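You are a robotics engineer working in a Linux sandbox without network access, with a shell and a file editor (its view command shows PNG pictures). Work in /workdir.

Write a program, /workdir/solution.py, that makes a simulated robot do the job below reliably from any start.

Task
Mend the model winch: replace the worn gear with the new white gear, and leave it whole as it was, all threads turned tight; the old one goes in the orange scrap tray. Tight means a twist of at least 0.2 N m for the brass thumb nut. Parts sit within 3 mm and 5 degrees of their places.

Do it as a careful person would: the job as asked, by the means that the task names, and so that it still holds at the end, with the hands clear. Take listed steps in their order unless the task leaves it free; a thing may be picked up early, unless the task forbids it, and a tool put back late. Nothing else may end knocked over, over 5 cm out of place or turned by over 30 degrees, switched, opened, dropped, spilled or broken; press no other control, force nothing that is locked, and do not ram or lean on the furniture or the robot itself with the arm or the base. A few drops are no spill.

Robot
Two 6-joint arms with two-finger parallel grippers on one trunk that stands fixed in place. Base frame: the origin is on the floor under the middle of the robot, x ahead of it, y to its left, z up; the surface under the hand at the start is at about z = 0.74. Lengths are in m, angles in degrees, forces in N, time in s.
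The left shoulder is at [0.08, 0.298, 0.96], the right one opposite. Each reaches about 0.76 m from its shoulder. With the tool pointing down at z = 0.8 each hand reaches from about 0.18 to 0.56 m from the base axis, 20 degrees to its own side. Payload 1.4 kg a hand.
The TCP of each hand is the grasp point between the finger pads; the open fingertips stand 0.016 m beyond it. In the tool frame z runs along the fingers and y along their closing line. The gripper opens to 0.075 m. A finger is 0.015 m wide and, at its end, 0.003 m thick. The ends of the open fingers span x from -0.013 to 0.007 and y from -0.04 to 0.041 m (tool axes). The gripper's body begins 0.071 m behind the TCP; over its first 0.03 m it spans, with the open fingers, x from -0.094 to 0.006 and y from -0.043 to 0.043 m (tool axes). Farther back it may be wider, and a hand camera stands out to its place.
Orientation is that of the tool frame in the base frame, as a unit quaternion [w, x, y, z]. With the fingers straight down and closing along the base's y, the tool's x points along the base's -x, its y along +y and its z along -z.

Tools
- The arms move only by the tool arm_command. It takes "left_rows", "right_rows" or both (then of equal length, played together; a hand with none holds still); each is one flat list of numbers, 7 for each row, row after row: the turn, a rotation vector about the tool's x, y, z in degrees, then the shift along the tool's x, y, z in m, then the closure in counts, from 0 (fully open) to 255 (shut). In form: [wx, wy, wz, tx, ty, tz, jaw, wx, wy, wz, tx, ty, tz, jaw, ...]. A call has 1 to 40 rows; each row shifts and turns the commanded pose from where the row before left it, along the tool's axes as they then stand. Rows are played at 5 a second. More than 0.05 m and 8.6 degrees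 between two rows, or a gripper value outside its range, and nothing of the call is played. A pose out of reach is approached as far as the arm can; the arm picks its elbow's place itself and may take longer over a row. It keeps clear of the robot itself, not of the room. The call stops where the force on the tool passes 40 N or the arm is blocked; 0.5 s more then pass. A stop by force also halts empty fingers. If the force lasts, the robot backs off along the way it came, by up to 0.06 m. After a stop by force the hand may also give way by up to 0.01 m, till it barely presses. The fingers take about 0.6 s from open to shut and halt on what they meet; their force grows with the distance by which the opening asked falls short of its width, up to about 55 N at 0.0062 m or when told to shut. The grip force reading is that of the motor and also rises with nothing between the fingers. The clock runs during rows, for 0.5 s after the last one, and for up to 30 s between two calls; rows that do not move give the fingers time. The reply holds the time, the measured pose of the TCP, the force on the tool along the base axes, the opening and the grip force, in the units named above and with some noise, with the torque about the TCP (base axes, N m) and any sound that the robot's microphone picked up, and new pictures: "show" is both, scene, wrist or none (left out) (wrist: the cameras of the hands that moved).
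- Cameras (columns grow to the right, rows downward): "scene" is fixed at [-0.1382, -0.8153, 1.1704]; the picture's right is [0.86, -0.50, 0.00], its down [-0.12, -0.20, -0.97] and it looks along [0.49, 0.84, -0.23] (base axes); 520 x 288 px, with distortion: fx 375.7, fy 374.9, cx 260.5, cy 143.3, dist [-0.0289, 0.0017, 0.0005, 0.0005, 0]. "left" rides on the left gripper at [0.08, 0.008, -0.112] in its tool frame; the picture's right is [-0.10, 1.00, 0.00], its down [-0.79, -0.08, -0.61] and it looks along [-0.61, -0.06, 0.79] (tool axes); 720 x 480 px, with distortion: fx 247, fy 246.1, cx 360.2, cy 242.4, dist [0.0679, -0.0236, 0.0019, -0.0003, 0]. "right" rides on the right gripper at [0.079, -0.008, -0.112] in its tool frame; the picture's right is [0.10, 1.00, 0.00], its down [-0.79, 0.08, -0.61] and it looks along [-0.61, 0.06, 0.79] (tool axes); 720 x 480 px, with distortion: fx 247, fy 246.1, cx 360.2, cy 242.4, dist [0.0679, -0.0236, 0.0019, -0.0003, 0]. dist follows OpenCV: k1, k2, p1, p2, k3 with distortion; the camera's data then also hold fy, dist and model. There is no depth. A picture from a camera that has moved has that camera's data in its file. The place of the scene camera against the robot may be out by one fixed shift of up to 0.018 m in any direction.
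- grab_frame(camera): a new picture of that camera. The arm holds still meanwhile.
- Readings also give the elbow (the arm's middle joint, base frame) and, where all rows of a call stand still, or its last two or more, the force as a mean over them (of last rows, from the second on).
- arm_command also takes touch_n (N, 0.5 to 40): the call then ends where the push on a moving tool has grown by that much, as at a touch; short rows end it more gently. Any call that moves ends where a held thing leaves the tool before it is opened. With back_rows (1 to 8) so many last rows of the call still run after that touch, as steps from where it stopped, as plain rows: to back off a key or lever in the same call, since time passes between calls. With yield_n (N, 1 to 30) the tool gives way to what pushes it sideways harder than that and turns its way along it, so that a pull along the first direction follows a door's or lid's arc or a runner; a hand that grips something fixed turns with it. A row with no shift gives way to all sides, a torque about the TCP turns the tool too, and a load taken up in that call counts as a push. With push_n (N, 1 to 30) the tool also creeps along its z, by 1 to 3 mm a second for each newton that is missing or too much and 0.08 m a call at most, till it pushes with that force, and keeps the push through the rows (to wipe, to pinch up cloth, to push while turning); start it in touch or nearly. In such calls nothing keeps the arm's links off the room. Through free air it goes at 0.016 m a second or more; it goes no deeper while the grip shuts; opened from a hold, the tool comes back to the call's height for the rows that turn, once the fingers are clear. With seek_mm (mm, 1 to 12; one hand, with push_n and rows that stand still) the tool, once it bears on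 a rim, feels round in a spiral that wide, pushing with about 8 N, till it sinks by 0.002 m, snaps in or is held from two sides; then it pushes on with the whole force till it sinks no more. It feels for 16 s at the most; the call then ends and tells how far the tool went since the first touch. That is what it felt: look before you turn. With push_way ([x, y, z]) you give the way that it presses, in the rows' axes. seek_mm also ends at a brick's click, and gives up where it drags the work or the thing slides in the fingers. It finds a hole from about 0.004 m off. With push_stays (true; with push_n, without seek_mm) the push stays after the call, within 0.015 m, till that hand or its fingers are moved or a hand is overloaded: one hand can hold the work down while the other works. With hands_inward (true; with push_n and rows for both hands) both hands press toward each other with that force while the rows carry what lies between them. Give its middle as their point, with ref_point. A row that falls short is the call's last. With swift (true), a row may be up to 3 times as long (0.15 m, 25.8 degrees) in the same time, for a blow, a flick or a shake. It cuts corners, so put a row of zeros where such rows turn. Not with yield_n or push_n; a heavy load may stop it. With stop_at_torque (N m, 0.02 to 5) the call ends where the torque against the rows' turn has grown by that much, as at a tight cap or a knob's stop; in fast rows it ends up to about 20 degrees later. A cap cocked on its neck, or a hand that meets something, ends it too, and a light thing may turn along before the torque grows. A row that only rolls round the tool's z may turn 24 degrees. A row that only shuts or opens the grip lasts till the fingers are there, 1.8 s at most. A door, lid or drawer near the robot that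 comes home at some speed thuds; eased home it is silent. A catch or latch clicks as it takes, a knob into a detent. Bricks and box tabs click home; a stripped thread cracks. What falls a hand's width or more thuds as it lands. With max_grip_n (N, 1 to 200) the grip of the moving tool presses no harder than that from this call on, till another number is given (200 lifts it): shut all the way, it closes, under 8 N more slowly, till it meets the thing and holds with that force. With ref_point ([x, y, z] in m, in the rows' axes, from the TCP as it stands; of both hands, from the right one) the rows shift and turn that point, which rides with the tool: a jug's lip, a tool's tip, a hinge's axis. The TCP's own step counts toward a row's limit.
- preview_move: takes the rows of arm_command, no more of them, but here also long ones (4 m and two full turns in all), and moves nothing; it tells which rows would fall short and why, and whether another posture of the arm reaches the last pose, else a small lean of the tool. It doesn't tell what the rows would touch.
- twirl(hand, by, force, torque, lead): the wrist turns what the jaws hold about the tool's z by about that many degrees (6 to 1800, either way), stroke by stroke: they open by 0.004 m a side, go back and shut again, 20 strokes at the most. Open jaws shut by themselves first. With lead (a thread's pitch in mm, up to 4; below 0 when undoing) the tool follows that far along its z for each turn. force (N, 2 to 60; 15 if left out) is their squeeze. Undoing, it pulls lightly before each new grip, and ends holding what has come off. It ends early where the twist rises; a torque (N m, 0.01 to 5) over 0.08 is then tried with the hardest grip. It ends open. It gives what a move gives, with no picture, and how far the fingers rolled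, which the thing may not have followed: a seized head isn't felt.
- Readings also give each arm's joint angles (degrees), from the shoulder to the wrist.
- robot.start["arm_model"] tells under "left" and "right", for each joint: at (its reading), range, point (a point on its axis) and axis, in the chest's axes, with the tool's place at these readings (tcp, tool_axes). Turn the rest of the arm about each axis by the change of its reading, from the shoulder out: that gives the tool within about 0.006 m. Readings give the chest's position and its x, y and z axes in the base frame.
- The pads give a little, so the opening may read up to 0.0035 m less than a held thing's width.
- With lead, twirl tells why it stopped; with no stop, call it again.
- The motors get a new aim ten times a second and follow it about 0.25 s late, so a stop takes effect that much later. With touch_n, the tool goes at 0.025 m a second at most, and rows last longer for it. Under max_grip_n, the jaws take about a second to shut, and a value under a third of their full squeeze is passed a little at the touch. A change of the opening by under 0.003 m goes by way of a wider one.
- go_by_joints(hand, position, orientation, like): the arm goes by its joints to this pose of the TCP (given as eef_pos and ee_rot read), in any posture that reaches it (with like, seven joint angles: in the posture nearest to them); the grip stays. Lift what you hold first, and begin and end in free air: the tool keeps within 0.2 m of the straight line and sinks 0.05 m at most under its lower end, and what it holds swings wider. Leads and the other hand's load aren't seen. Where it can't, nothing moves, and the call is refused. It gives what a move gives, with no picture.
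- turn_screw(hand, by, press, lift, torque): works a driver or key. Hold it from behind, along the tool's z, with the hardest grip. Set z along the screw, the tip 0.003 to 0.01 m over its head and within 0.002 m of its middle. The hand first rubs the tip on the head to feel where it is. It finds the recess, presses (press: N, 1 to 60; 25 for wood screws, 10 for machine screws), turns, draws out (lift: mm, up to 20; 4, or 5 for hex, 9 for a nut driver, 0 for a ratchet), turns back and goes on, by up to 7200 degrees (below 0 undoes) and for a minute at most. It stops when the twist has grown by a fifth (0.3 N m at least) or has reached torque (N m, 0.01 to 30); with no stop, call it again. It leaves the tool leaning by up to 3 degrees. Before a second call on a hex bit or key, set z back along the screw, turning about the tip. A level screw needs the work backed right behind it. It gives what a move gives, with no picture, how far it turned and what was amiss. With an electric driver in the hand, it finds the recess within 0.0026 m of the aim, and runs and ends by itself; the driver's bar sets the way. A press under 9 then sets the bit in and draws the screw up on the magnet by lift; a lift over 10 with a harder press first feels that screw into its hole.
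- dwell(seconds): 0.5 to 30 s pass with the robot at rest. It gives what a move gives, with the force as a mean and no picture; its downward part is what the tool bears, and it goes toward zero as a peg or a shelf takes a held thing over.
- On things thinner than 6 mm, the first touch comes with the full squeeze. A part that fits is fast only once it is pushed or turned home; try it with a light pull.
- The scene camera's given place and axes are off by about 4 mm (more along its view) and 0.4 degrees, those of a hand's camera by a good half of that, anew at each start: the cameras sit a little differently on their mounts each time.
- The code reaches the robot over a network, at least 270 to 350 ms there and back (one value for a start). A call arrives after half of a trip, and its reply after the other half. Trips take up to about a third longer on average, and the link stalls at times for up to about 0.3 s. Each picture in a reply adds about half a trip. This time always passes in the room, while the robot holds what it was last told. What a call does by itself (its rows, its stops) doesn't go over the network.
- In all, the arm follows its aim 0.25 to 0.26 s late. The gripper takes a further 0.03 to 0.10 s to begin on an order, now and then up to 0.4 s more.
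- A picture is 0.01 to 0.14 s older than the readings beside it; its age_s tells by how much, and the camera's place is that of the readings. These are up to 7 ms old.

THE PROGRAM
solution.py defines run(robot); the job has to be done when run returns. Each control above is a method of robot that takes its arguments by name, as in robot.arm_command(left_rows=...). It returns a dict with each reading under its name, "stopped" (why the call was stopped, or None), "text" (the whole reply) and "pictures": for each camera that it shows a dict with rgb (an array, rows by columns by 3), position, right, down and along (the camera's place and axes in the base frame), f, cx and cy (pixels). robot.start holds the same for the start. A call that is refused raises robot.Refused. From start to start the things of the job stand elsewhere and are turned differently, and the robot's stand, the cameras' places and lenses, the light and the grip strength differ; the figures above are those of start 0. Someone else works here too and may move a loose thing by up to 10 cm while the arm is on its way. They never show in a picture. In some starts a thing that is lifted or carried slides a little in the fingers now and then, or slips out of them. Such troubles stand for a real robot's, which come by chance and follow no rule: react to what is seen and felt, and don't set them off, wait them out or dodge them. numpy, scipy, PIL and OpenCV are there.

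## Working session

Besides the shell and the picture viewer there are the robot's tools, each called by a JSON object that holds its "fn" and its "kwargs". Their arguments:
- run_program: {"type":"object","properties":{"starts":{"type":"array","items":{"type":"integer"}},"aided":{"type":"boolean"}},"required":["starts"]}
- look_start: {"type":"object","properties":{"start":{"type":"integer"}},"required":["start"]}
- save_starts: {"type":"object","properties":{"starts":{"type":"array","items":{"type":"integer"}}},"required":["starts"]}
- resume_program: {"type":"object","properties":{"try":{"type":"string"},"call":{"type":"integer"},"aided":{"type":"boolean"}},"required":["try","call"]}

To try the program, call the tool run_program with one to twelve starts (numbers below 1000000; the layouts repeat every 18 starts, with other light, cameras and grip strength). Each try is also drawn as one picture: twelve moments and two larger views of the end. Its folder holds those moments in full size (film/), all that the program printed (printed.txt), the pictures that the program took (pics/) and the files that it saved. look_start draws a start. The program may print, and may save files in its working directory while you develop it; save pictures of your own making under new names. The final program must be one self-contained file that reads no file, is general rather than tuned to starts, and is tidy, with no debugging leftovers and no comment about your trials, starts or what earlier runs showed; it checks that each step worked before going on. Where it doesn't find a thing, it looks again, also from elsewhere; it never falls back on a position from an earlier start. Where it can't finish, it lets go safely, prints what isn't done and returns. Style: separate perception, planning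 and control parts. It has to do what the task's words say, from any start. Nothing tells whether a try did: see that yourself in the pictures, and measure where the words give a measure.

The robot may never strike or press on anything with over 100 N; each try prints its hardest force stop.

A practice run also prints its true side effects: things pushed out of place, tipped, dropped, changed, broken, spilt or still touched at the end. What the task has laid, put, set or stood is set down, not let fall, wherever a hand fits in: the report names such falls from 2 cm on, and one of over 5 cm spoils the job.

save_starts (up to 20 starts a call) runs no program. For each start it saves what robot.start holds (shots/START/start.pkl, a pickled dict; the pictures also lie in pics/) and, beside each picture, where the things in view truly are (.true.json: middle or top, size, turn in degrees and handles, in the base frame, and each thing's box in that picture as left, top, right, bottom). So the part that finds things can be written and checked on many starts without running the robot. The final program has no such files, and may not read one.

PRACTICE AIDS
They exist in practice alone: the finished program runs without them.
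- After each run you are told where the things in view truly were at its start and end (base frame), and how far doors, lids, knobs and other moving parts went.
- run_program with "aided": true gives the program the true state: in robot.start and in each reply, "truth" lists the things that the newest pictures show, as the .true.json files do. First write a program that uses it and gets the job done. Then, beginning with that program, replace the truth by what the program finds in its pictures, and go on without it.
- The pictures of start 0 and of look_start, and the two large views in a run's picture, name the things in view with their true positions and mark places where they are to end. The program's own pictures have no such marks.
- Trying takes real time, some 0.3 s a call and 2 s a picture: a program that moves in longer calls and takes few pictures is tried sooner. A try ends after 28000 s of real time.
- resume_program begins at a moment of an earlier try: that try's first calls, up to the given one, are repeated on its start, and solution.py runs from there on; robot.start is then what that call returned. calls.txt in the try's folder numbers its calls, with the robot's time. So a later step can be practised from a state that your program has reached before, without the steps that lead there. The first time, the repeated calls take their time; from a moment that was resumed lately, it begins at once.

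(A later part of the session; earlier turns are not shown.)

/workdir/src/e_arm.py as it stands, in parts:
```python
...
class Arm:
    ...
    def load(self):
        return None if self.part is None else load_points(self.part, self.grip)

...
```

View /tmp/slip91.png

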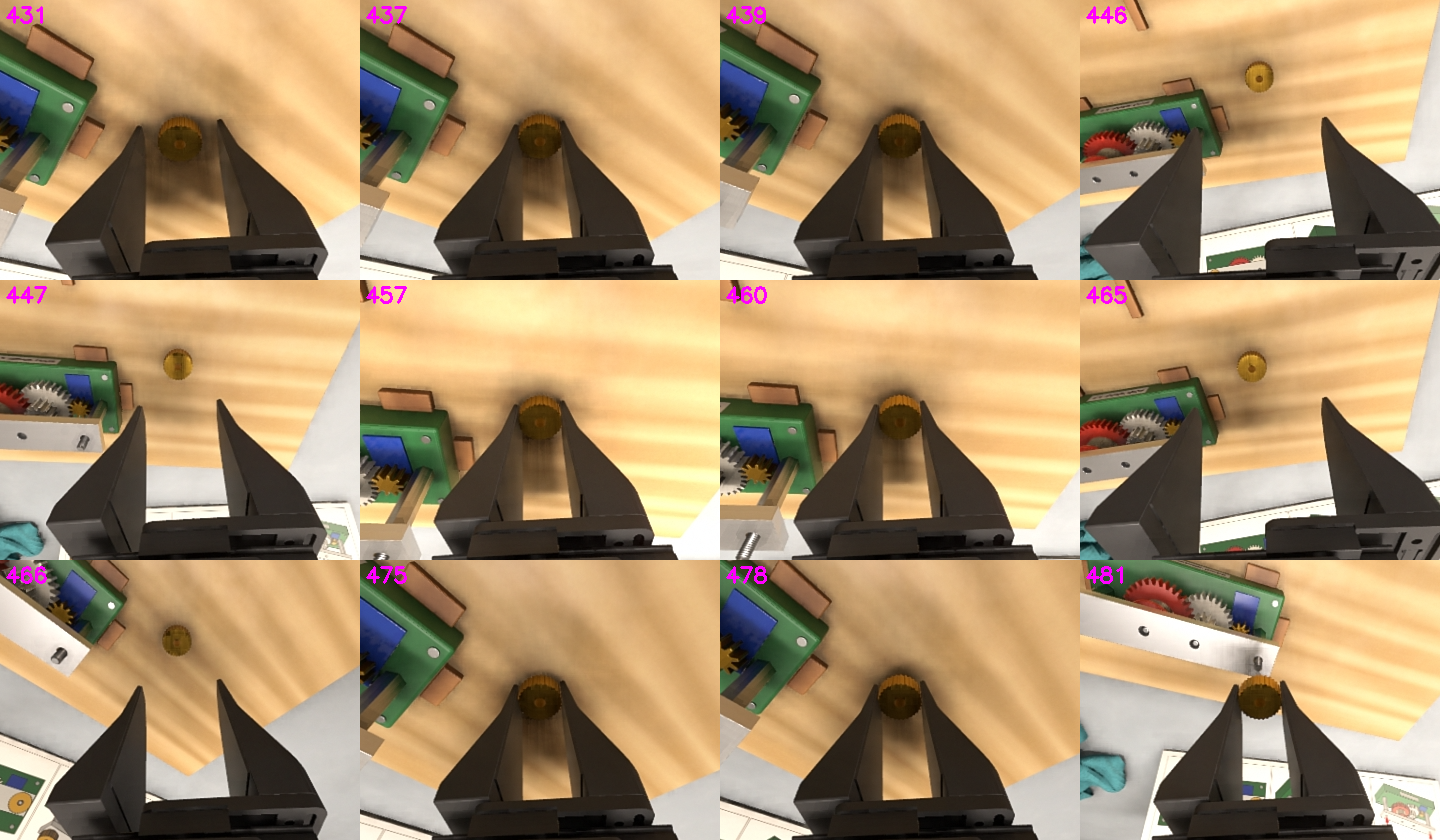

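{"fn": "run_program", "kwargs": {"starts": [92,93,95,96,99,100,1012,2003,31337,45678,500001,777777], "aided": false}}

```text
start 92: the program ran to its end; ended at 1175 s after 604 calls; force stops 0; side effects: none; picture: runs/026_start92/film.png
truly, at the start (base frame, m): white gear middle [0.376, 0.019, 0.765], turned 59.0 degrees; winch drum middle [0.48, 0.118, 0.798], turned -90.0 degrees; bearing bar middle [0.48, 0.135, 0.823], turned -90.0 degrees; brass thumb nut middle [0.48, 0.197, 0.834], turned -90.0 degrees; brass thumb nut middle [0.48, 0.073, 0.834], turned -90.0 degrees; worn gear middle [0.48, 0.151, 0.789], turned -90.0 degrees; orange scrap tray top [0.476, -0.033, 0.757], turned -6.0 degrees; winch repair board middle [0.44, 0.135, 0.75], turned -90.0 degrees; winch housing middle [0.48, 0.135, 0.796], turned -90.0 degrees; orange scrap tray middle [0.476, -0.033, 0.763], turned -6.0 degrees; folded club t-shirt middle [0.44, -0.263, 0.771], turned -89.0 degrees; folded club t-shirt middle [0.448, -0.258, 0.75], turned -91.0 degrees; winch leaflet middle [0.743, 0.324, 0.873], turned -84.0 degrees
truly, at the end (base frame, m): white gear middle [0.48, 0.152, 0.789], turned 11.0 degrees; winch drum middle [0.48, 0.119, 0.798], turned -90.0 degrees; bearing bar middle [0.48, 0.135, 0.823], turned -90.0 degrees; brass thumb nut middle [0.481, 0.197, 0.834], turned 111.0 degrees; brass thumb nut middle [0.48, 0.073, 0.834], turned 80.0 degrees; worn gear middle [0.478, -0.033, 0.769], turned -67.0 degrees; orange scrap tray top [0.476, -0.033, 0.757], turned -6.0 degrees; folded club t-shirt middle [0.44, -0.263, 0.771], turned -89.0 degrees; folded club t-shirt middle [0.448, -0.258, 0.75], turned -91.0 degrees; winch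 repair board middle [0.44, 0.135, 0.75], turned -90.0 degrees
The first thumb nut is down and tight, at a twist of 0.42 N m.
The second thumb nut is down and tight, at a twist of 0.45 N m.
Done: the winch is whole, with the white gear in it, and the worn gear lies in the tray.

start 93: the program ran to its end; ended at 1093 s after 579 calls; force stops 0; side effects: none; picture: runs/026_start93/film.png
truly, at the start (base frame, m): white gear middle [0.327, 0.027, 0.765], turned -80.0 degrees; winch drum middle [0.48, 0.169, 0.798], turned -90.0 degrees; bearing bar middle [0.48, 0.185, 0.823], turned -90.0 degrees; brass thumb nut middle [0.48, 0.247, 0.834], turned -90.0 degrees; brass thumb nut middle [0.48, 0.123, 0.834], turned -90.0 degrees; worn gear middle [0.48, 0.202, 0.789], turned -90.0 degrees; orange scrap tray top [0.458, 0.018, 0.757], turned 81.0 degrees; winch repair board middle [0.44, 0.185, 0.75], turned -90.0 degrees; orange scrap tray middle [0.458, 0.018, 0.763], turned 81.0 degrees; winch housing middle [0.48, 0.185, 0.796], turned -90.0 degrees; folded club t-shirt middle [0.44, -0.213, 0.771], turned -89.0 degrees; folded club t-shirt middle [0.448, -0.208, 0.75], turned -91.0 degrees
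truly, at the end (base frame, m): white gear middle [0.48, 0.201, 0.789], turned -130.0 degrees; winch drum middle [0.48, 0.168, 0.798], turned -88.0 degrees; bearing bar middle [0.48, 0.185, 0.823], turned -90.0 degrees; brass thumb nut middle [0.48, 0.247, 0.834], turned 61.0 degrees; brass thumb nut middle [0.48, 0.123, 0.834], turned 51.0 degrees; worn gear middle [0.46, 0.017, 0.769], turned -29.0 degrees; orange scrap tray top [0.458, 0.018, 0.757], turned 81.0 degrees; folded club t-shirt middle [0.44, -0.213, 0.771], turned -89.0 degrees; folded club t-shirt middle [0.448, -0.208, 0.75], turned -91.0 degrees; winch repair board middle [0.44, 0.185, 0.75], turned -90.0 degrees; winch housing middle [0.48, 0.185, 0.796], turned -90.0 degrees
The first thumb nut is down and tight, at a twist of 0.53 N m.
The second thumb nut is down and tight, at a twist of 0.51 N m.
Done: the winch is whole, with the white gear in it, and the worn gear lies in the tray.

start 95: the program ran to its end; ended at 1151 s after 589 calls; force stops 0; side effects: none; picture: runs/026_start95/film.png
truly, at the start (base frame, m): white gear middle [0.297, 0.036, 0.765], turned 145.0 degrees; winch drum middle [0.43, 0.019, 0.798], turned -90.0 degrees; bearing bar middle [0.43, 0.035, 0.823], turned -90.0 degrees; brass thumb nut middle [0.43, 0.097, 0.834], turned -90.0 degrees; brass thumb nut middle [0.43, -0.027, 0.834], turned -90.0 degrees; worn gear middle [0.43, 0.052, 0.789], turned -90.0 degrees; orange scrap tray top [0.421, -0.15, 0.757], turned 140.0 degrees; orange scrap tray middle [0.421, -0.15, 0.763], turned 140.0 degrees; winch repair board middle [0.39, 0.035, 0.75], turned -90.0 degrees; winch housing middle [0.43, 0.035, 0.796], turned -90.0 degrees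; folded club t-shirt middle [0.39, -0.363, 0.771], turned -89.0 degrees; folded club t-shirt middle [0.398, -0.358, 0.75], turned -91.0 degrees
truly, at the end (base frame, m): white gear middle [0.43, 0.052, 0.789], turned 99.0 degrees; winch drum middle [0.43, 0.019, 0.798], turned -91.0 degrees; bearing bar middle [0.43, 0.035, 0.823], turned -91.0 degrees; brass thumb nut middle [0.43, 0.097, 0.834], turned 95.0 degrees; brass thumb nut middle [0.43, -0.027, 0.834], turned 162.0 degrees; worn gear middle [0.423, -0.152, 0.769], turned -161.0 degrees; orange scrap tray top [0.421, -0.15, 0.757], turned 140.0 degrees; folded club t-shirt middle [0.39, -0.363, 0.771], turned -89.0 degrees; folded club t-shirt middle [0.398, -0.358, 0.75], turned -91.0 degrees; orange scrap tray middle [0.421, -0.15, 0.763], turned 140.0 degrees
The first thumb nut is down and tight, at a twist of 0.39 N m.
The second thumb nut is down and tight, at a twist of 0.38 N m.
Done: the winch is whole, with the white gear in it, and the worn gear lies in the tray.

start 96: the program ran to its end; ended at 1180 s after 609 calls; force stops 0; side effects: none; picture: runs/026_start96/film.png
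truly, at the start (base frame, m): white gear middle [0.254, -0.018, 0.765], turned -123.0 degrees; winch drum middle [0.43, 0.069, 0.798], turned -90.0 degrees; bearing bar middle [0.43, 0.085, 0.823], turned -90.0 degrees; brass thumb nut middle [0.43, 0.147, 0.834], turned -90.0 degrees; brass thumb nut middle [0.43, 0.023, 0.834], turned -90.0 degrees; worn gear middle [0.43, 0.102, 0.789], turned -90.0 degrees; orange scrap tray top [0.428, -0.074, 0.757], turned -34.0 degrees; orange scrap tray middle [0.428, -0.074, 0.763], turned -34.0 degrees; winch repair board middle [0.39, 0.085, 0.75], turned -90.0 degrees; winch housing middle [0.43, 0.085, 0.796], turned -90.0 degrees; folded club t-shirt middle [0.39, -0.313, 0.771], turned -89.0 degrees; folded club t-shirt middle [0.398, -0.308, 0.75], turned -91.0 degrees; winch leaflet middle [0.653, 0.286, 0.873], turned -92.0 degrees
truly, at the end (base frame, m): white gear middle [0.43, 0.102, 0.789], turned -159.0 degrees; winch drum middle [0.43, 0.069, 0.798], turned -87.0 degrees; bearing bar middle [0.43, 0.085, 0.823], turned -91.0 degrees; brass thumb nut middle [0.43, 0.148, 0.834], turned 90.0 degrees; brass thumb nut middle [0.43, 0.024, 0.834], turned 92.0 degrees; worn gear middle [0.43, -0.075, 0.769], turned -44.0 degrees; orange scrap tray top [0.428, -0.074, 0.757], turned -34.0 degrees; folded club t-shirt middle [0.39, -0.313, 0.771], turned -89.0 degrees; folded club t-shirt middle [0.398, -0.308, 0.75], turned -91.0 degrees; winch repair board middle [0.39, 0.085, 0.75], turned -90.0 degrees
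The first thumb nut is down and tight, at a twist of 0.41 N m.
The second thumb nut is down and tight, at a twist of 0.40 N m.
Done: the winch is whole, with the white gear in it, and the worn gear lies in the tray.

start 99: the program ran to its end; ended at 1193 s after 582 calls; force stops 0; side effects: none; picture: runs/026_start99/film.png
truly, at the start (base frame, m): white gear middle [0.358, 0.054, 0.765], turned -19.0 degrees; winch drum middle [0.48, 0.119, 0.798], turned -90.0 degrees; bearing bar middle [0.48, 0.135, 0.823], turned -90.0 degrees; brass thumb nut middle [0.48, 0.197, 0.834], turned -90.0 degrees; brass thumb nut middle [0.48, 0.073, 0.834], turned -90.0 degrees; worn gear middle [0.48, 0.152, 0.789], turned -90.0 degrees; orange scrap tray top [0.528, -0.01, 0.757], turned -179.0 degrees; winch repair board middle [0.44, 0.135, 0.75], turned -90.0 degrees; winch housing middle [0.48, 0.135, 0.796], turned -90.0 degrees; orange scrap tray middle [0.528, -0.01, 0.763], turned -179.0 degrees; folded club t-shirt middle [0.44, -0.263, 0.771], turned -89.0 degrees; folded club t-shirt middle [0.448, -0.258, 0.75], turned -91.0 degrees
truly, at the end (base frame, m): white gear middle [0.48, 0.152, 0.789], turned -76.0 degrees; winch drum middle [0.48, 0.119, 0.798], turned -91.0 degrees; bearing bar middle [0.48, 0.135, 0.823], turned -90.0 degrees; brass thumb nut middle [0.48, 0.197, 0.834], turned 6.0 degrees; brass thumb nut middle [0.48, 0.073, 0.834], turned -75.0 degrees; worn gear middle [0.517, -0.014, 0.769], turned -49.0 degrees; orange scrap tray top [0.528, -0.01, 0.757], turned -179.0 degrees; folded club t-shirt middle [0.44, -0.263, 0.771], turned -89.0 degrees; folded club t-shirt middle [0.448, -0.258, 0.75],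 turned -91.0 degrees; winch repair board middle [0.44, 0.135, 0.75], turned -90.0 degrees
Once more, as the first thumb nut slipped in the fingers.
The first thumb nut is down and tight, at a twist of 0.50 N m.
The second thumb nut is down and tight, at a twist of 0.46 N m.
Done: the winch is whole, with the white gear in it, and the worn gear lies in the tray.

start 100: the program ran to its end; ended at 1183 s after 573 calls; force stops 0; side effects: none; picture: runs/026_start100/film.png
truly, at the start (base frame, m): white gear middle [0.265, -0.037, 0.765], turned -42.0 degrees; winch drum middle [0.43, 0.018, 0.798], turned -90.0 degrees; bearing bar middle [0.43, 0.035, 0.823], turned -90.0 degrees; brass thumb nut middle [0.43, 0.097, 0.834], turned -90.0 degrees; brass thumb nut middle [0.43, -0.027, 0.834], turned -90.0 degrees; worn gear middle [0.43, 0.051, 0.789], turned -90.0 degrees; orange scrap tray top [0.423, -0.148, 0.757], turned 16.0 degrees; orange scrap tray middle [0.423, -0.148, 0.763], turned 16.0 degrees; winch repair board middle [0.39, 0.035, 0.75], turned -90.0 degrees; winch housing middle [0.43, 0.035, 0.796], turned -90.0 degrees; folded club t-shirt middle [0.39, -0.363, 0.771], turned -89.0 degrees; folded club t-shirt middle [0.398, -0.358, 0.75], turned -91.0 degrees; winch leaflet middle [0.645, 0.187, 0.873], turned -91.0 degrees; teal club t-shirt middle [0.704, -0.157, 0.775], its own corners (two of the hem, then the upper outer ends) [[0.73, -0.2, 0.741], [0.693, -0.16, 0.741], [0.729, -0.047, 0.741], [0.738, -0.127, 0.741]], the middle of its top edge [0.723, -0.133, 0.806], 16% lying open
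truly, at the end (base frame, m): white gear middle [0.43, 0.051, 0.789], turned -71.0 degrees; winch drum middle [0.43, 0.018, 0.798], turned -102.0 degrees; bearing bar middle [0.43, 0.034, 0.823], turned -90.0 degrees; brass thumb nut middle [0.43, 0.097, 0.834], turned 102.0 degrees; brass thumb nut middle [0.43, -0.027, 0.834], turned 150.0 degrees; worn gear middle [0.421, -0.151, 0.769], turned -164.0 degrees; orange scrap tray top [0.423, -0.148, 0.757], turned 16.0 degrees; folded club t-shirt middle [0.39, -0.363, 0.771], turned -89.0 degrees; folded club t-shirt middle [0.398, -0.358, 0.75], turned -91.0 degrees; orange scrap tray middle [0.423, -0.148, 0.763], turned 16.0 degrees
The first thumb nut is down and tight, at a twist of 0.48 N m.
The second thumb nut is down and tight, at a twist of 0.44 N m.
Done: the winch is whole, with the white gear in it, and the worn gear lies in the tray.

start 1012: the program ran to its end; ended at 1552 s after 786 calls; force stops 0; side effects: none; picture: runs/026_start1012/film.png
truly, at the start (base frame, m): white gear middle [0.443, 0.06, 0.765], turned -81.0 degrees; winch drum middle [0.53, 0.118, 0.798], turned -90.0 degrees; bearing bar middle [0.53, 0.135, 0.823], turned -90.0 degrees; brass thumb nut middle [0.53, 0.197, 0.834], turned -90.0 degrees; brass thumb nut middle [0.53, 0.073, 0.834], turned -90.0 degrees; worn gear middle [0.53, 0.151, 0.789], turned -90.0 degrees; orange scrap tray top [0.545, -0.065, 0.757], turned -90.0 degrees; winch repair board middle [0.49, 0.135, 0.75], turned -90.0 degrees; winch housing middle [0.53, 0.135, 0.796], turned -90.0 degrees; orange scrap tray middle [0.545, -0.065, 0.763], turned -90.0 degrees; folded club t-shirt middle [0.49, -0.263, 0.771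], turned -89.0 degrees; folded club t-shirt middle [0.498, -0.258, 0.75], turned -91.0 degrees
truly, at the end (base frame, m): white gear middle [0.53, 0.151, 0.789], turned -121.0 degrees; winch drum middle [0.53, 0.118, 0.798], turned -83.0 degrees; bearing bar middle [0.53, 0.135, 0.823], turned -91.0 degrees; brass thumb nut middle [0.531, 0.197, 0.834], turned 95.0 degrees; brass thumb nut middle [0.53, 0.073, 0.834], turned 109.0 degrees; worn gear middle [0.546, -0.067, 0.769], turned -110.0 degrees; orange scrap tray top [0.545, -0.065, 0.757], turned -90.0 degrees; folded club t-shirt middle [0.49, -0.263, 0.771], turned -89.0 degrees; folded club t-shirt middle [0.498, -0.258, 0.75], turned -91.0 degrees
The first thumb nut is down and tight, at a twist of 0.44 N m.
The second thumb nut is down and tight, at a twist of 0.41 N m.
Done: the winch is whole, with the white gear in it, and the worn gear lies in the tray.

start 2003: the program ran to its end; ended at 1185 s after 582 calls; force stops 0; side effects: none; picture: runs/026_start2003/film.png
truly, at the start (base frame, m): white gear middle [0.297, 0.036, 0.765], turned 145.0 degrees; winch drum middle [0.43, 0.018, 0.798], turned -90.0 degrees; bearing bar middle [0.43, 0.035, 0.823], turned -90.0 degrees; brass thumb nut middle [0.43, 0.097, 0.834], turned -90.0 degrees; brass thumb nut middle [0.43, -0.027, 0.834], turned -90.0 degrees; worn gear middle [0.43, 0.051, 0.789], turned -90.0 degrees; orange scrap tray top [0.421, -0.15, 0.757], turned 140.0 degrees; orange scrap tray middle [0.421, -0.15, 0.763], turned 140.0 degrees; winch housing middle [0.43, 0.035, 0.796], turned -90.0 degrees; winch repair board middle [0.39, 0.035, 0.75], turned -90.0 degrees; folded club t-shirt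 middle [0.39, -0.363, 0.771], turned -89.0 degrees; folded club t-shirt middle [0.398, -0.358, 0.75], turned -91.0 degrees; teal club t-shirt middle [0.704, -0.157, 0.775], its own corners (two of the hem, then the upper outer ends) [[0.73, -0.2, 0.741], [0.693, -0.16, 0.741], [0.729, -0.047, 0.741], [0.738, -0.127, 0.741]], the middle of its top edge [0.723, -0.133, 0.806], 16% lying open
truly, at the end (base frame, m): white gear middle [0.43, 0.051, 0.789], turned 102.0 degrees; winch drum middle [0.43, 0.018, 0.798], turned -90.0 degrees; bearing bar middle [0.43, 0.034, 0.823], turned -90.0 degrees; brass thumb nut middle [0.43, 0.097, 0.834], turned 88.0 degrees; brass thumb nut middle [0.43, -0.027, 0.834], turned 151.0 degrees; worn gear middle [0.421, -0.151, 0.769], turned -161.0 degrees; orange scrap tray top [0.421, -0.15, 0.757], turned 140.0 degrees; folded club t-shirt middle [0.39, -0.363, 0.771], turned -89.0 degrees; folded club t-shirt middle [0.398, -0.358, 0.75], turned -91.0 degrees; orange scrap tray middle [0.421, -0.15, 0.763], turned 140.0 degrees
The first thumb nut is down and tight, at a twist of 0.56 N m.
The second thumb nut is down and tight, at a twist of 0.35 N m.
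Done: the winch is whole, with the white gear in it, and the worn gear lies in the tray.

start 31337: the program ran to its end; ended at 1502 s after 711 calls; force stops 0; side effects: none; picture: runs/026_start31337/film.png
truly, at the start (base frame, m): white gear middle [0.345, -0.242, 0.765], turned -97.0 degrees; winch drum middle [0.48, -0.032, 0.798], turned -90.0 degrees; bearing bar middle [0.48, -0.015, 0.823], turned -90.0 degrees; brass thumb nut middle [0.48, 0.047, 0.834], turned -90.0 degrees; brass thumb nut middle [0.48, -0.077, 0.834], turned -90.0 degrees; worn gear middle [0.48, 0.001, 0.789], turned -90.0 degrees; orange scrap tray top [0.495, -0.215, 0.757], turned -90.0 degrees; orange scrap tray middle [0.495, -0.215, 0.763], turned -90.0 degrees; folded club t-shirt middle [0.44, -0.413, 0.771], turned -89.0 degrees; folded club t-shirt middle [0.448, -0.408, 0.75], turned -91.0 degrees; winch repair board middle [0.44, -0.015, 0.75], turned -90.0 degrees; winch housing middle [0.48, -0.015, 0.796], turned -90.0 degrees
truly, at the end (base frame, m): white gear middle [0.48, 0.001, 0.789], turned -125.0 degrees; winch drum middle [0.48, -0.032, 0.798], turned -89.0 degrees; bearing bar middle [0.48, -0.015, 0.823], turned -90.0 degrees; brass thumb nut middle [0.48, 0.047, 0.834], turned 44.0 degrees; brass thumb nut middle [0.48, -0.077, 0.834], turned 55.0 degrees; worn gear middle [0.505, -0.216, 0.769], turned -162.0 degrees; orange scrap tray top [0.495, -0.215, 0.757], turned -90.0 degrees; folded club t-shirt middle [0.44, -0.413, 0.771], turned -89.0 degrees; folded club t-shirt middle [0.448, -0.408, 0.75], turned -91.0 degrees; orange scrap tray middle [0.495, -0.215, 0.763], turned -90.0 degrees
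The first thumb nut is down and tight, at a twist of 0.54 N m.
The second thumb nut is down and tight, at a twist of 0.38 N m.
Done: the winch is whole, with the white gear in it, and the worn gear lies in the tray.

start 45678: the program ran to its end; ended at 1132 s after 594 calls; force stops 0; side effects: none; picture: runs/026_start45678/film.png
truly, at the start (base frame, m): white gear middle [0.229, 0.05, 0.765], turned -9.0 degrees; winch drum middle [0.38, 0.118, 0.798], turned -90.0 degrees; bearing bar middle [0.38, 0.135, 0.823], turned -90.0 degrees; brass thumb nut middle [0.38, 0.197, 0.834], turned -90.0 degrees; brass thumb nut middle [0.38, 0.073, 0.834], turned -90.0 degrees; worn gear middle [0.38, 0.151, 0.789], turned -90.0 degrees; orange scrap tray top [0.396, -0.046, 0.757], turned 69.0 degrees; orange scrap tray middle [0.396, -0.046, 0.763], turned 69.0 degrees; winch housing middle [0.38, 0.135, 0.796], turned -90.0 degrees; winch repair board middle [0.34, 0.135, 0.75], turned -90.0 degrees; folded club t-shirt middle [0.34, -0.263, 0.771], turned -89.0 degrees; folded club t-shirt middle [0.348, -0.258, 0.75], turned -91.0 degrees; winch leaflet middle [0.64, 0.307, 0.873], turned -89.0 degrees; teal club t-shirt middle [0.654, -0.057, 0.775], its own corners (two of the hem, then the upper outer ends) [[0.68, -0.1, 0.741], [0.643, -0.06, 0.741], [0.679, 0.053, 0.741], [0.688, -0.027, 0.741]], the middle of its top edge [0.673, -0.033, 0.806], 16% lying open
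truly, at the end (base frame, m): white gear middle [0.38, 0.151, 0.789], turned -43.0 degrees; winch drum middle [0.38, 0.119, 0.798], turned -92.0 degrees; bearing bar middle [0.38, 0.135, 0.823], turned -90.0 degrees; brass thumb nut middle [0.38, 0.197, 0.834], turned 71.0 degrees; brass thumb nut middle [0.38, 0.073, 0.834], turned 67.0 degrees; worn gear middle [0.4, -0.048, 0.769], turned -44.0 degrees; orange scrap tray top [0.396, -0.046, 0.757], turned 69.0 degrees; folded club t-shirt middle [0.34, -0.263, 0.771], turned -89.0 degrees; folded club t-shirt middle [0.348, -0.258, 0.75], turned -91.0 degrees; winch repair board middle [0.34, 0.135, 0.75], turned -90.0 degrees; winch housing middle [0.38, 0.135, 0.796], turned -90.0 degrees
Once more, as the place for the bearing bar does not stay clear.
The first thumb nut is down and tight, at a twist of 0.38 N m.
The second thumb nut is down and tight, at a twist of 0.44 N m.
Done: the winch is whole, with the white gear in it, and the worn gear lies in the tray.

start 500001: the program ran to its end; ended at 1342 s after 640 calls; force stops 0; side effects: none; picture: runs/026_start500001/film.png
truly, at the start (base frame, m): white gear middle [0.355, -0.132, 0.765], turned 99.0 degrees; winch drum middle [0.43, 0.018, 0.798], turned -90.0 degrees; bearing bar middle [0.43, 0.035, 0.823], turned -90.0 degrees; brass thumb nut middle [0.43, 0.097, 0.834], turned -90.0 degrees; brass thumb nut middle [0.43, -0.027, 0.834], turned -90.0 degrees; worn gear middle [0.43, 0.051, 0.789], turned -90.0 degrees; orange scrap tray top [0.445, -0.165, 0.757], turned -90.0 degrees; winch housing middle [0.43, 0.035, 0.796], turned -90.0 degrees; winch repair board middle [0.39, 0.035, 0.75], turned -90.0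 degrees; orange scrap tray middle [0.445, -0.165, 0.763], turned -90.0 degrees; folded club t-shirt middle [0.39, -0.363, 0.771], turned -89.0 degrees; folded club t-shirt middle [0.398, -0.358, 0.75], turned -91.0 degrees; winch leaflet middle [0.711, 0.219, 0.873], turned -98.0 degrees
truly, at the end (base frame, m): white gear middle [0.43, 0.052, 0.789], turned 70.0 degrees; winch drum middle [0.43, 0.019, 0.798], turned -166.0 degrees; bearing bar middle [0.43, 0.035, 0.823], turned -90.0 degrees; brass thumb nut middle [0.43, 0.097, 0.834], turned 91.0 degrees; brass thumb nut middle [0.43, -0.027, 0.834], turned 24.0 degrees; worn gear middle [0.455, -0.166, 0.769], turned -151.0 degrees; orange scrap tray top [0.445, -0.165, 0.757], turned -90.0 degrees; folded club t-shirt middle [0.39, -0.363, 0.771], turned -89.0 degrees; folded club t-shirt middle [0.398, -0.358, 0.75], turned -91.0 degrees; orange scrap tray middle [0.445, -0.165, 0.763], turned -90.0 degrees
The first thumb nut is down and tight, at a twist of 0.36 N m.
The second thumb nut is down and tight, at a twist of 0.47 N m.
Done: the winch is whole, with the white gear in it, and the worn gear lies in the tray.

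start 777777: the program ran to its end; ended at 1332 s after 658 calls; force stops 0; side effects: none; picture: runs/026_start777777/film.png
truly, at the start (base frame, m): white gear middle [0.355, -0.132, 0.765], turned 99.0 degrees; winch drum middle [0.43, 0.018, 0.798], turned -90.0 degrees; bearing bar middle [0.43, 0.035, 0.823], turned -90.0 degrees; brass thumb nut middle [0.43, 0.097, 0.834], turned -90.0 degrees; brass thumb nut middle [0.43, -0.027, 0.834], turned -90.0 degrees; worn gear middle [0.43, 0.051, 0.789], turned -90.0 degrees; orange scrap tray top [0.445, -0.165, 0.757], turned -90.0 degrees; orange scrap tray middle [0.445, -0.165, 0.763], turned -90.0 degrees; winch repair board middle [0.39, 0.035, 0.75], turned -90.0 degrees; winch housing middle [0.43, 0.035, 0.796], turned -90.0 degrees; folded club t-shirt middle [0.39, -0.363, 0.771], turned -89.0 degrees; folded club t-shirt middle [0.398, -0.358, 0.75], turned -91.0 degrees
truly, at the end (base frame, m): white gear middle [0.43, 0.052, 0.789], turned 69.0 degrees; winch drum middle [0.43, 0.019, 0.798], turned -59.0 degrees; bearing bar middle [0.43, 0.035, 0.823], turned -90.0 degrees; brass thumb nut middle [0.43, 0.097, 0.834], turned 90.0 degrees; brass thumb nut middle [0.43, -0.027, 0.834], turned 39.0 degrees; worn gear middle [0.454, -0.166, 0.769], turned -137.0 degrees; orange scrap tray top [0.445, -0.165, 0.757], turned -90.0 degrees; folded club t-shirt middle [0.39, -0.363, 0.771], turned -89.0 degrees; folded club t-shirt middle [0.398, -0.358, 0.75], turned -91.0 degrees; orange scrap tray middle [0.445, -0.165, 0.763], turned -90.0 degrees
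The first thumb nut is down and tight, at a twist of 0.43 N m.
The second thumb nut is down and tight, at a twist of 0.40 N m.
Done: the winch is whole, with the white gear in it, and the worn gear lies in the tray.
```

```bash
cd /workdir/runs; for s in 45678 99; do python3 - $s <<'E'
import json,glob,sys
print(sys.argv[1])
for f in sorted(glob.glob('026_start%s/pics/*.json'%sys.argv[1])):
    if 'scene' in f: continue
    d=json.load(open(f)); n=f.split('/')[-1]
    k=int(n[:3])
    if (sys.argv[1]=='45678' and 170<k<300) or (sys.argv[1]=='99' and (70<k<135 or 390<k<480)): print(n[:5],*[round(x*1000) for x in d['position']],end=' | ')
print()
E
done
```

```text
45678
176_l 463 115 956 | 178_l 376 161 984 | 180_l 324 127 993 | 184_l 326 127 989 | 188_l 326 127 972 | 190_l 326 126 972 | 191_l 327 126 978 | 194_l 326 127 984 | 196_l 280 82 979 | 199_l 279 82 916 | 200_l 280 81 892 | 203_l 280 80 913 | 206_l 397 223 972 | 210_l 395 223 958 | 214_l 396 221 944 | 216_l 396 222 944 | 217_l 396 222 950 | 220_l 397 222 972 | 222_l 305 385 950 | 225_l 304 384 898 | 226_l 304 384 898 | 229_l 305 393 897 | 231_l 306 386 933 | 233_l 305 383 934 | 236_l 305 392 898 | 238_l 305 384 934 | 241_l 305 384 934 | 244_l 305 392 897 | 246_l 304 383 934 | 248_l 304 383 934 | 250_l 305 392 898 | 252_l 304 384 933 | 255_l 305 384 933 | 258_l 306 392 896 | 260_l 305 383 932 | 264_l 307 390 894 | 266_l 221 307 967 | 268_l 398 205 983 | 271_l 397 206 949 | 274_l 397 205 914 | 276_l 396 204 913 | 277_l 397 203 919 | 280_l 397 203 968 | 283_l 236 52 948 | 286_l 235 52 923 | 287_l 235 51 900 | 290_l 237 50 939 | 293_l 394 268 957 | 297_l 392 270 905 | 
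99
076_l 540 255 960 | 079_l 443 271 981 | 081_l 405 180 992 | 085_l 405 183 981 | 089_l 405 183 965 | 091_l 405 184 963 | 093_l 406 185 972 | 095_l 406 185 972 | 098_l 379 225 991 | 104_l 370 288 983 | 106_l 566 134 978 | 110_l 559 130 955 | 116_l 558 128 943 | 124_l 559 131 945 | 130_l 560 130 945 | 134_l 561 130 947 | 391_l 400 380 890 | 394_l 399 381 878 | 396_l 400 381 877 | 400_l 398 380 891 | 402_l 489 218 980 | 405_l 488 217 972 | 406_l 488 216 971 | 407_l 489 216 969 | 408_l 489 215 968 | 409_l 489 217 965 | 410_l 489 216 965 | 411_l 489 216 962 | 412_l 489 217 960 | 413_l 489 217 945 | 416_l 489 217 961 | 419_l 382 225 988 | 423_l 380 223 902 | 427_l 379 222 884 | 429_l 379 222 883 | 432_l 378 222 896 | 435_l 452 276 982 | 439_l 448 274 974 | 440_l 448 273 975 | 441_l 448 272 975 | 442_l 448 274 975 | 443_l 448 273 974 | 444_l 448 275 971 | 445_l 448 275 970 | 446_l 449 276 969 | 447_l 448 276 968 | 449_l 448 274 967 | 450_l 448 275 967 | 451_l 449 274 967 | 452_l 448 274 966 | 453_l 448 274 966 | 454_l 448 275 961 | 455_l 448 274 959 | 458_l 448 274 982 | 460_l 492 119 989 | 462_l 491 119 980 | 466_l 491 121 968 | 470_l 491 121 967 | 474_l 492 119 967 | 479_l 492 120 966 | 
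```

```bash
cd /workdir/runs; python3 - <<'E'
import cv2,numpy as np
ims=[]
for s,i in [(45678,222),(45678,226),(45678,229),(45678,231),(45678,236),(45678,260),(99,95),(99,98),(99,104)]:
    im=cv2.imread('026_start%d/pics/%03d_left.png'%(s,i))[:360,80:640].copy()
    cv2.putText(im,'%d/%d'%(s,i),(5,22),0,0.7,(255,0,255),2);ims.append(im)
cv2.imwrite('/tmp/v.png',np.vstack([np.hstack(ims[k:k+3]) for k in (0,3,6)]))
E
```

```text
(no output)
```

View /tmp/v.png

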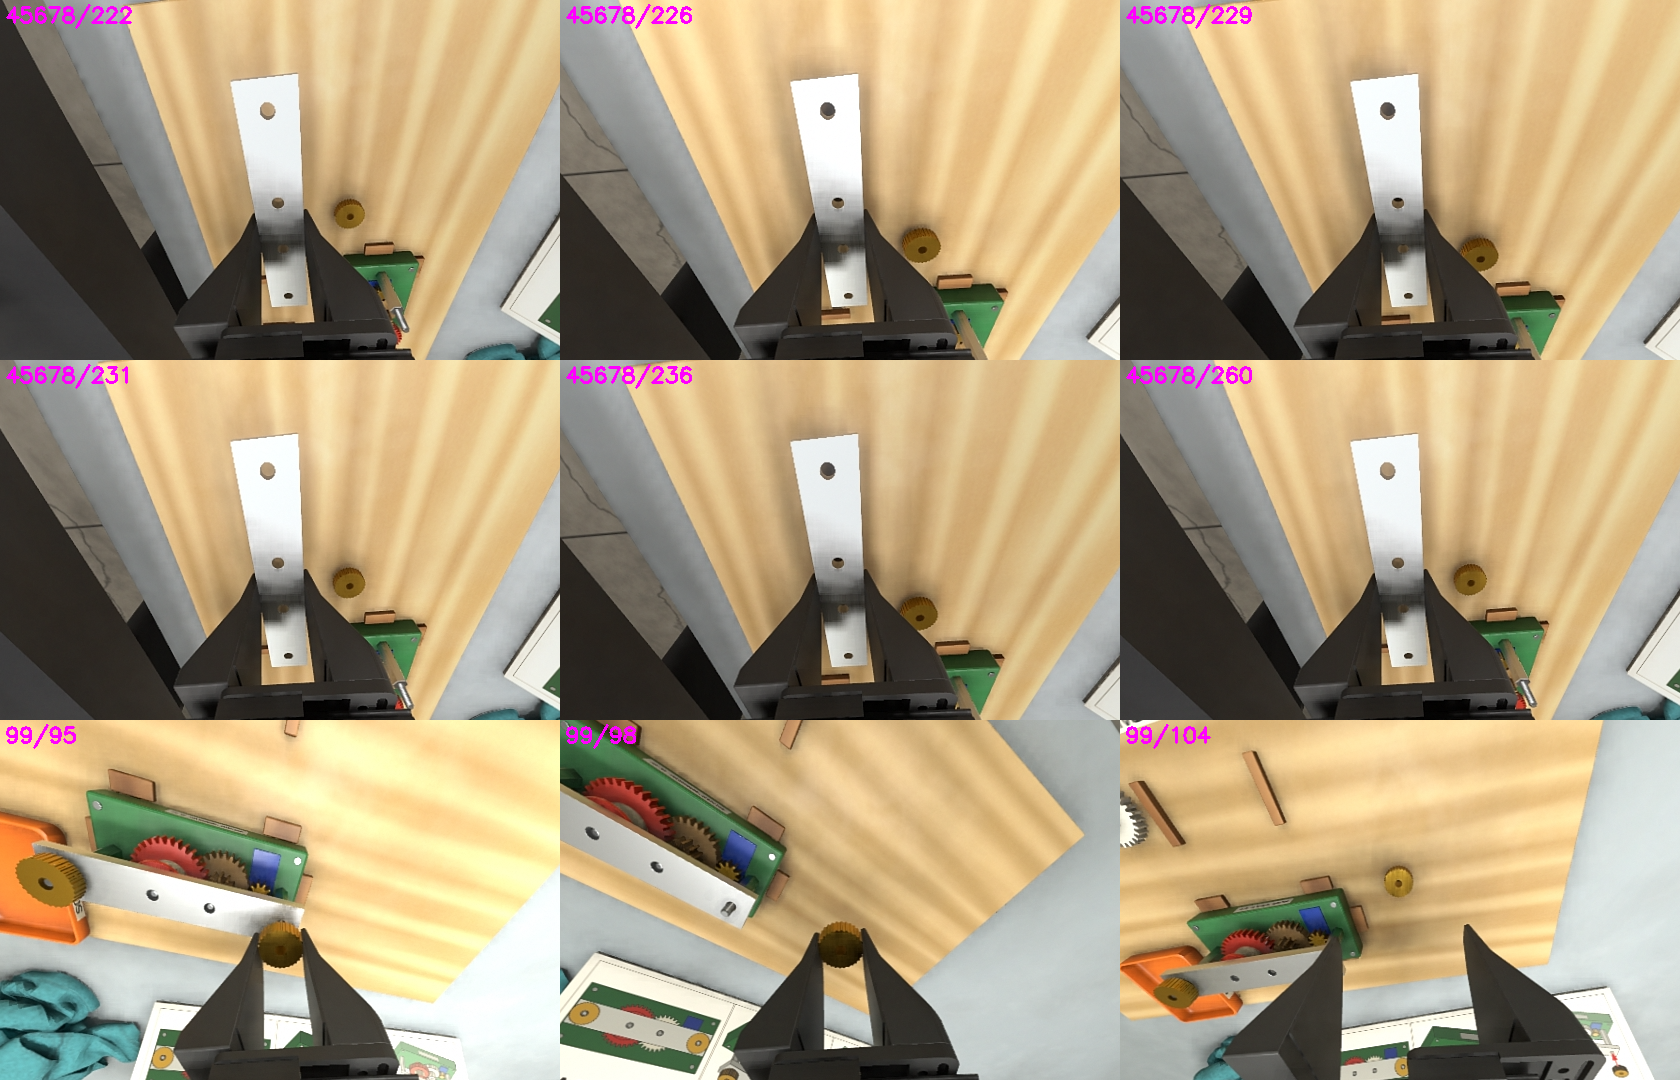

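{"fn": "save_starts", "kwargs": {"starts": [45678]}}

```text
shots/45678: start.pkl, pics/000_scene.true.json, pics/000_right.true.json, pics/000_left.true.json
```

```bash
cd /workdir; cat ov.py | head -40; cat src/dev_log.py
```

```text
import sys,glob
exec(''.join(open(f).read() for f in sorted(glob.glob('/workdir/src/[a-g]_*.py'))+['/workdir/src/dev_log.py']))
from mont import montage
_L={}
def looks(folder):
    if folder not in _L: _L.clear();_L[folder]=load('/workdir/runs/'+folder)
    return [n for n in _L[folder][1] if n[1]=='look']
def pic(folder,c):
    n=[n for n in looks(folder) if n[0]>=c][0];log=_L[folder][0]
    r=unpack({**next(log[i][2] for i in range(n[0],-1,-1) if 'left_ee_rot' in log[i][2]),**log[n[0]][2]});p=Picture(r,n[4]);p.mount=n[3];p.tool=n[2];p.camera=n[2]@n[3];cover_gripper(p,n[3]);p.reply=r;p.n=n[0];p.hand=n[4]
    p.scene=Scene();p.scene.housing=n[6];p.part=None;p.grip=n[8]
    for q in p.scene.parts:
        q.place,q.mounted=n[5][q.name]
        if q.name==n[7]: p.part=q
    return p
def view(p,centre,half=15,s=12,plane='top',gain=1.0):
    """rectified view: plane 'top' (level) or 'side' (vertical plane through centre facing the camera)"""
    g=(np.arange(-half*s,half*s)+.5)/s*MM;c=np.array(centre)*MM
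    if plane=='top': u,v=-Y,-X
    else:
        d=c-p.camera[:3,3];d[2]=0;d=unit(d);u,v=np.cross(d,Z),-Z
    P=c+g[None,:,None]*u+g[:,None,None]*v;px=p.pixels(P).astype(np.float32)
    im=cv2.remap(p.rgb,px[...,0],px[...,1],cv2.INTER_LANCZOS4);im=np.clip(255*(np.clip(im,0,255)/255*gain)**.75,0,255).astype(np.uint8)[...,::-1].copy()
    def draw(pts,col=(0,255,0)):
        pts=np.array(pts)*MM;e=p.camera[:3,3];n=np.cross(u,v);t=((c-e)@n)/((pts-e)@n);q=e+(pts-e)*t[:,None]-c
        for a in np.stack([q@u,q@v],1)/MM*s+half*s: cv2.circle(im,(int(a[0]),int(a[1])),1,col,-1)
    cv2.putText(im,str(p.n),(2,12),0,.4,(0,255,255))
    return im,draw
def ring(x,y,z,r,n=24): return [(x+r*np.cos(a),y+r*np.sin(a),z) for a in np.linspace(0,2*np.pi,n,endpoint=False)]
def overlay(p,part,place,half=55,s=5):
    """crop about the part, with the model's edges: green matched, red not"""
    ic=inverse(p.camera)@place;e=part.edges(inverse(ic)[:3,3]);pts,px,nm=e.seen(p,ic);sh=p.shows(px)
    off,st=p.find_edges(px,nm,e,2);c=p.pixels(apply(place,Z*part.height/2));g=(np.arange(-half*s,half*s)+.5)/s
    mx,my=np.meshgrid(c[0]-g,c[1]-g);im=cv2.remap(p.rgb,mx.astype(np.float32),my.astype(np.float32),cv2.INTER_LANCZOS4)
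    im=np.clip(255*(np.clip(im,0,255)/255)**.7,0,255).astype(np.uint8)[...,::-1].copy()
    for q,n,o,t,l,v in zip(px,nm,off,st,e.least,sh):
        if v:
            a=(c-q+half)*s;b=(c-q-o*n+half)*s
            if t>l: cv2.line(im,tuple(a.astype(int).tolist()),tuple(b.astype(int).tolist()),(0,255,255))
            cv2.circle(im,tuple(a.astype(int).tolist()),1,(0,255,0) if t>l and abs(o)<.9 else (0,0,255),-1)
import pickle as _pk, os as _os
np.set_printoptions(precision=2,suppress=True,linewidth=200)
def _pack(r):
    r=dict(r)
    if r.get('pictures'): r['pictures']={k:({**v,'rgb':cv2.imencode('.png',np.asarray(v['rgb']),[cv2.IMWRITE_PNG_COMPRESSION,1])[1].tobytes()} if not isinstance(v['rgb'],bytes) else v) for k,v in r['pictures'].items()}
    return r
def unpack(r):
    r=dict(r)
    if r.get('pictures'): r['pictures']={k:({**v,'rgb':cv2.imdecode(np.frombuffer(v['rgb'],np.uint8),1)} if isinstance(v['rgb'],bytes) else v) for k,v in r['pictures'].items()}
    return r
def stream(folder):
    with open(folder+'/log.pkl','rb') as f:
        while True:
            try: e=_pk.load(f)
            except (EOFError,_pk.UnpicklingError): return
            if isinstance(e[0],list):
                for x in e[0]: yield ('call',)+x
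                for n in e[1]: yield ('note',)+n
            else: yield e
def load(folder):
    E=list(stream(folder));return [e[1:] for e in E if e[0]=='call'],[e[1:] for e in E if e[0]=='note']
class Logged:
    def __init__(s,robot,replay=None,out='log.pkl'):
        s.r=robot;s.Refused=robot.Refused;s.n=0;s.upto=0;s.start=robot.start
        if replay:
            s.old=(e for e in stream('/workdir/runs/'+replay[0]) if e[0]=='call');s.upto=replay[1];s.start=unpack(next(s.old)[3])
        s.f=open(out,'wb');s.put('call','start',{},_pack(s.start))
    def put(s,*e): _pk.dump(e,s.f);s.f.flush()
    @property
    def live(s): return s.n>=s.upto
    def __getattr__(s,n):
        def g(**k):
            if s.n<s.upto:
                _,name,args,r=next(s.old)
                if name!=n or args.keys()!=k.keys() or any(np.shape(args[x])!=np.shape(k[x]) for x in k): print('REPLAY DIFFERS',s.n+1,name,n)
                k=args
            else: r=getattr(s.r,n)(**k)
            s.n+=1;s.put('call',n,k,_pack(r));return unpack(r)
        return g
    def note(s,*a): s.put('note',s.n,*a)
    def dump(s): s.f.close()
def extra(r): return [l for l in r['text'].split('\n') if not l.startswith(('left_','right_','chest','time_s','left joints','right joints'))]
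def truth(r,name):
    T=r.get('truth') or []
    return [(t['centre'],t.get('yaw'),t.get('tilt')) for t in T if t['name']==name and 'centre' in t]
```

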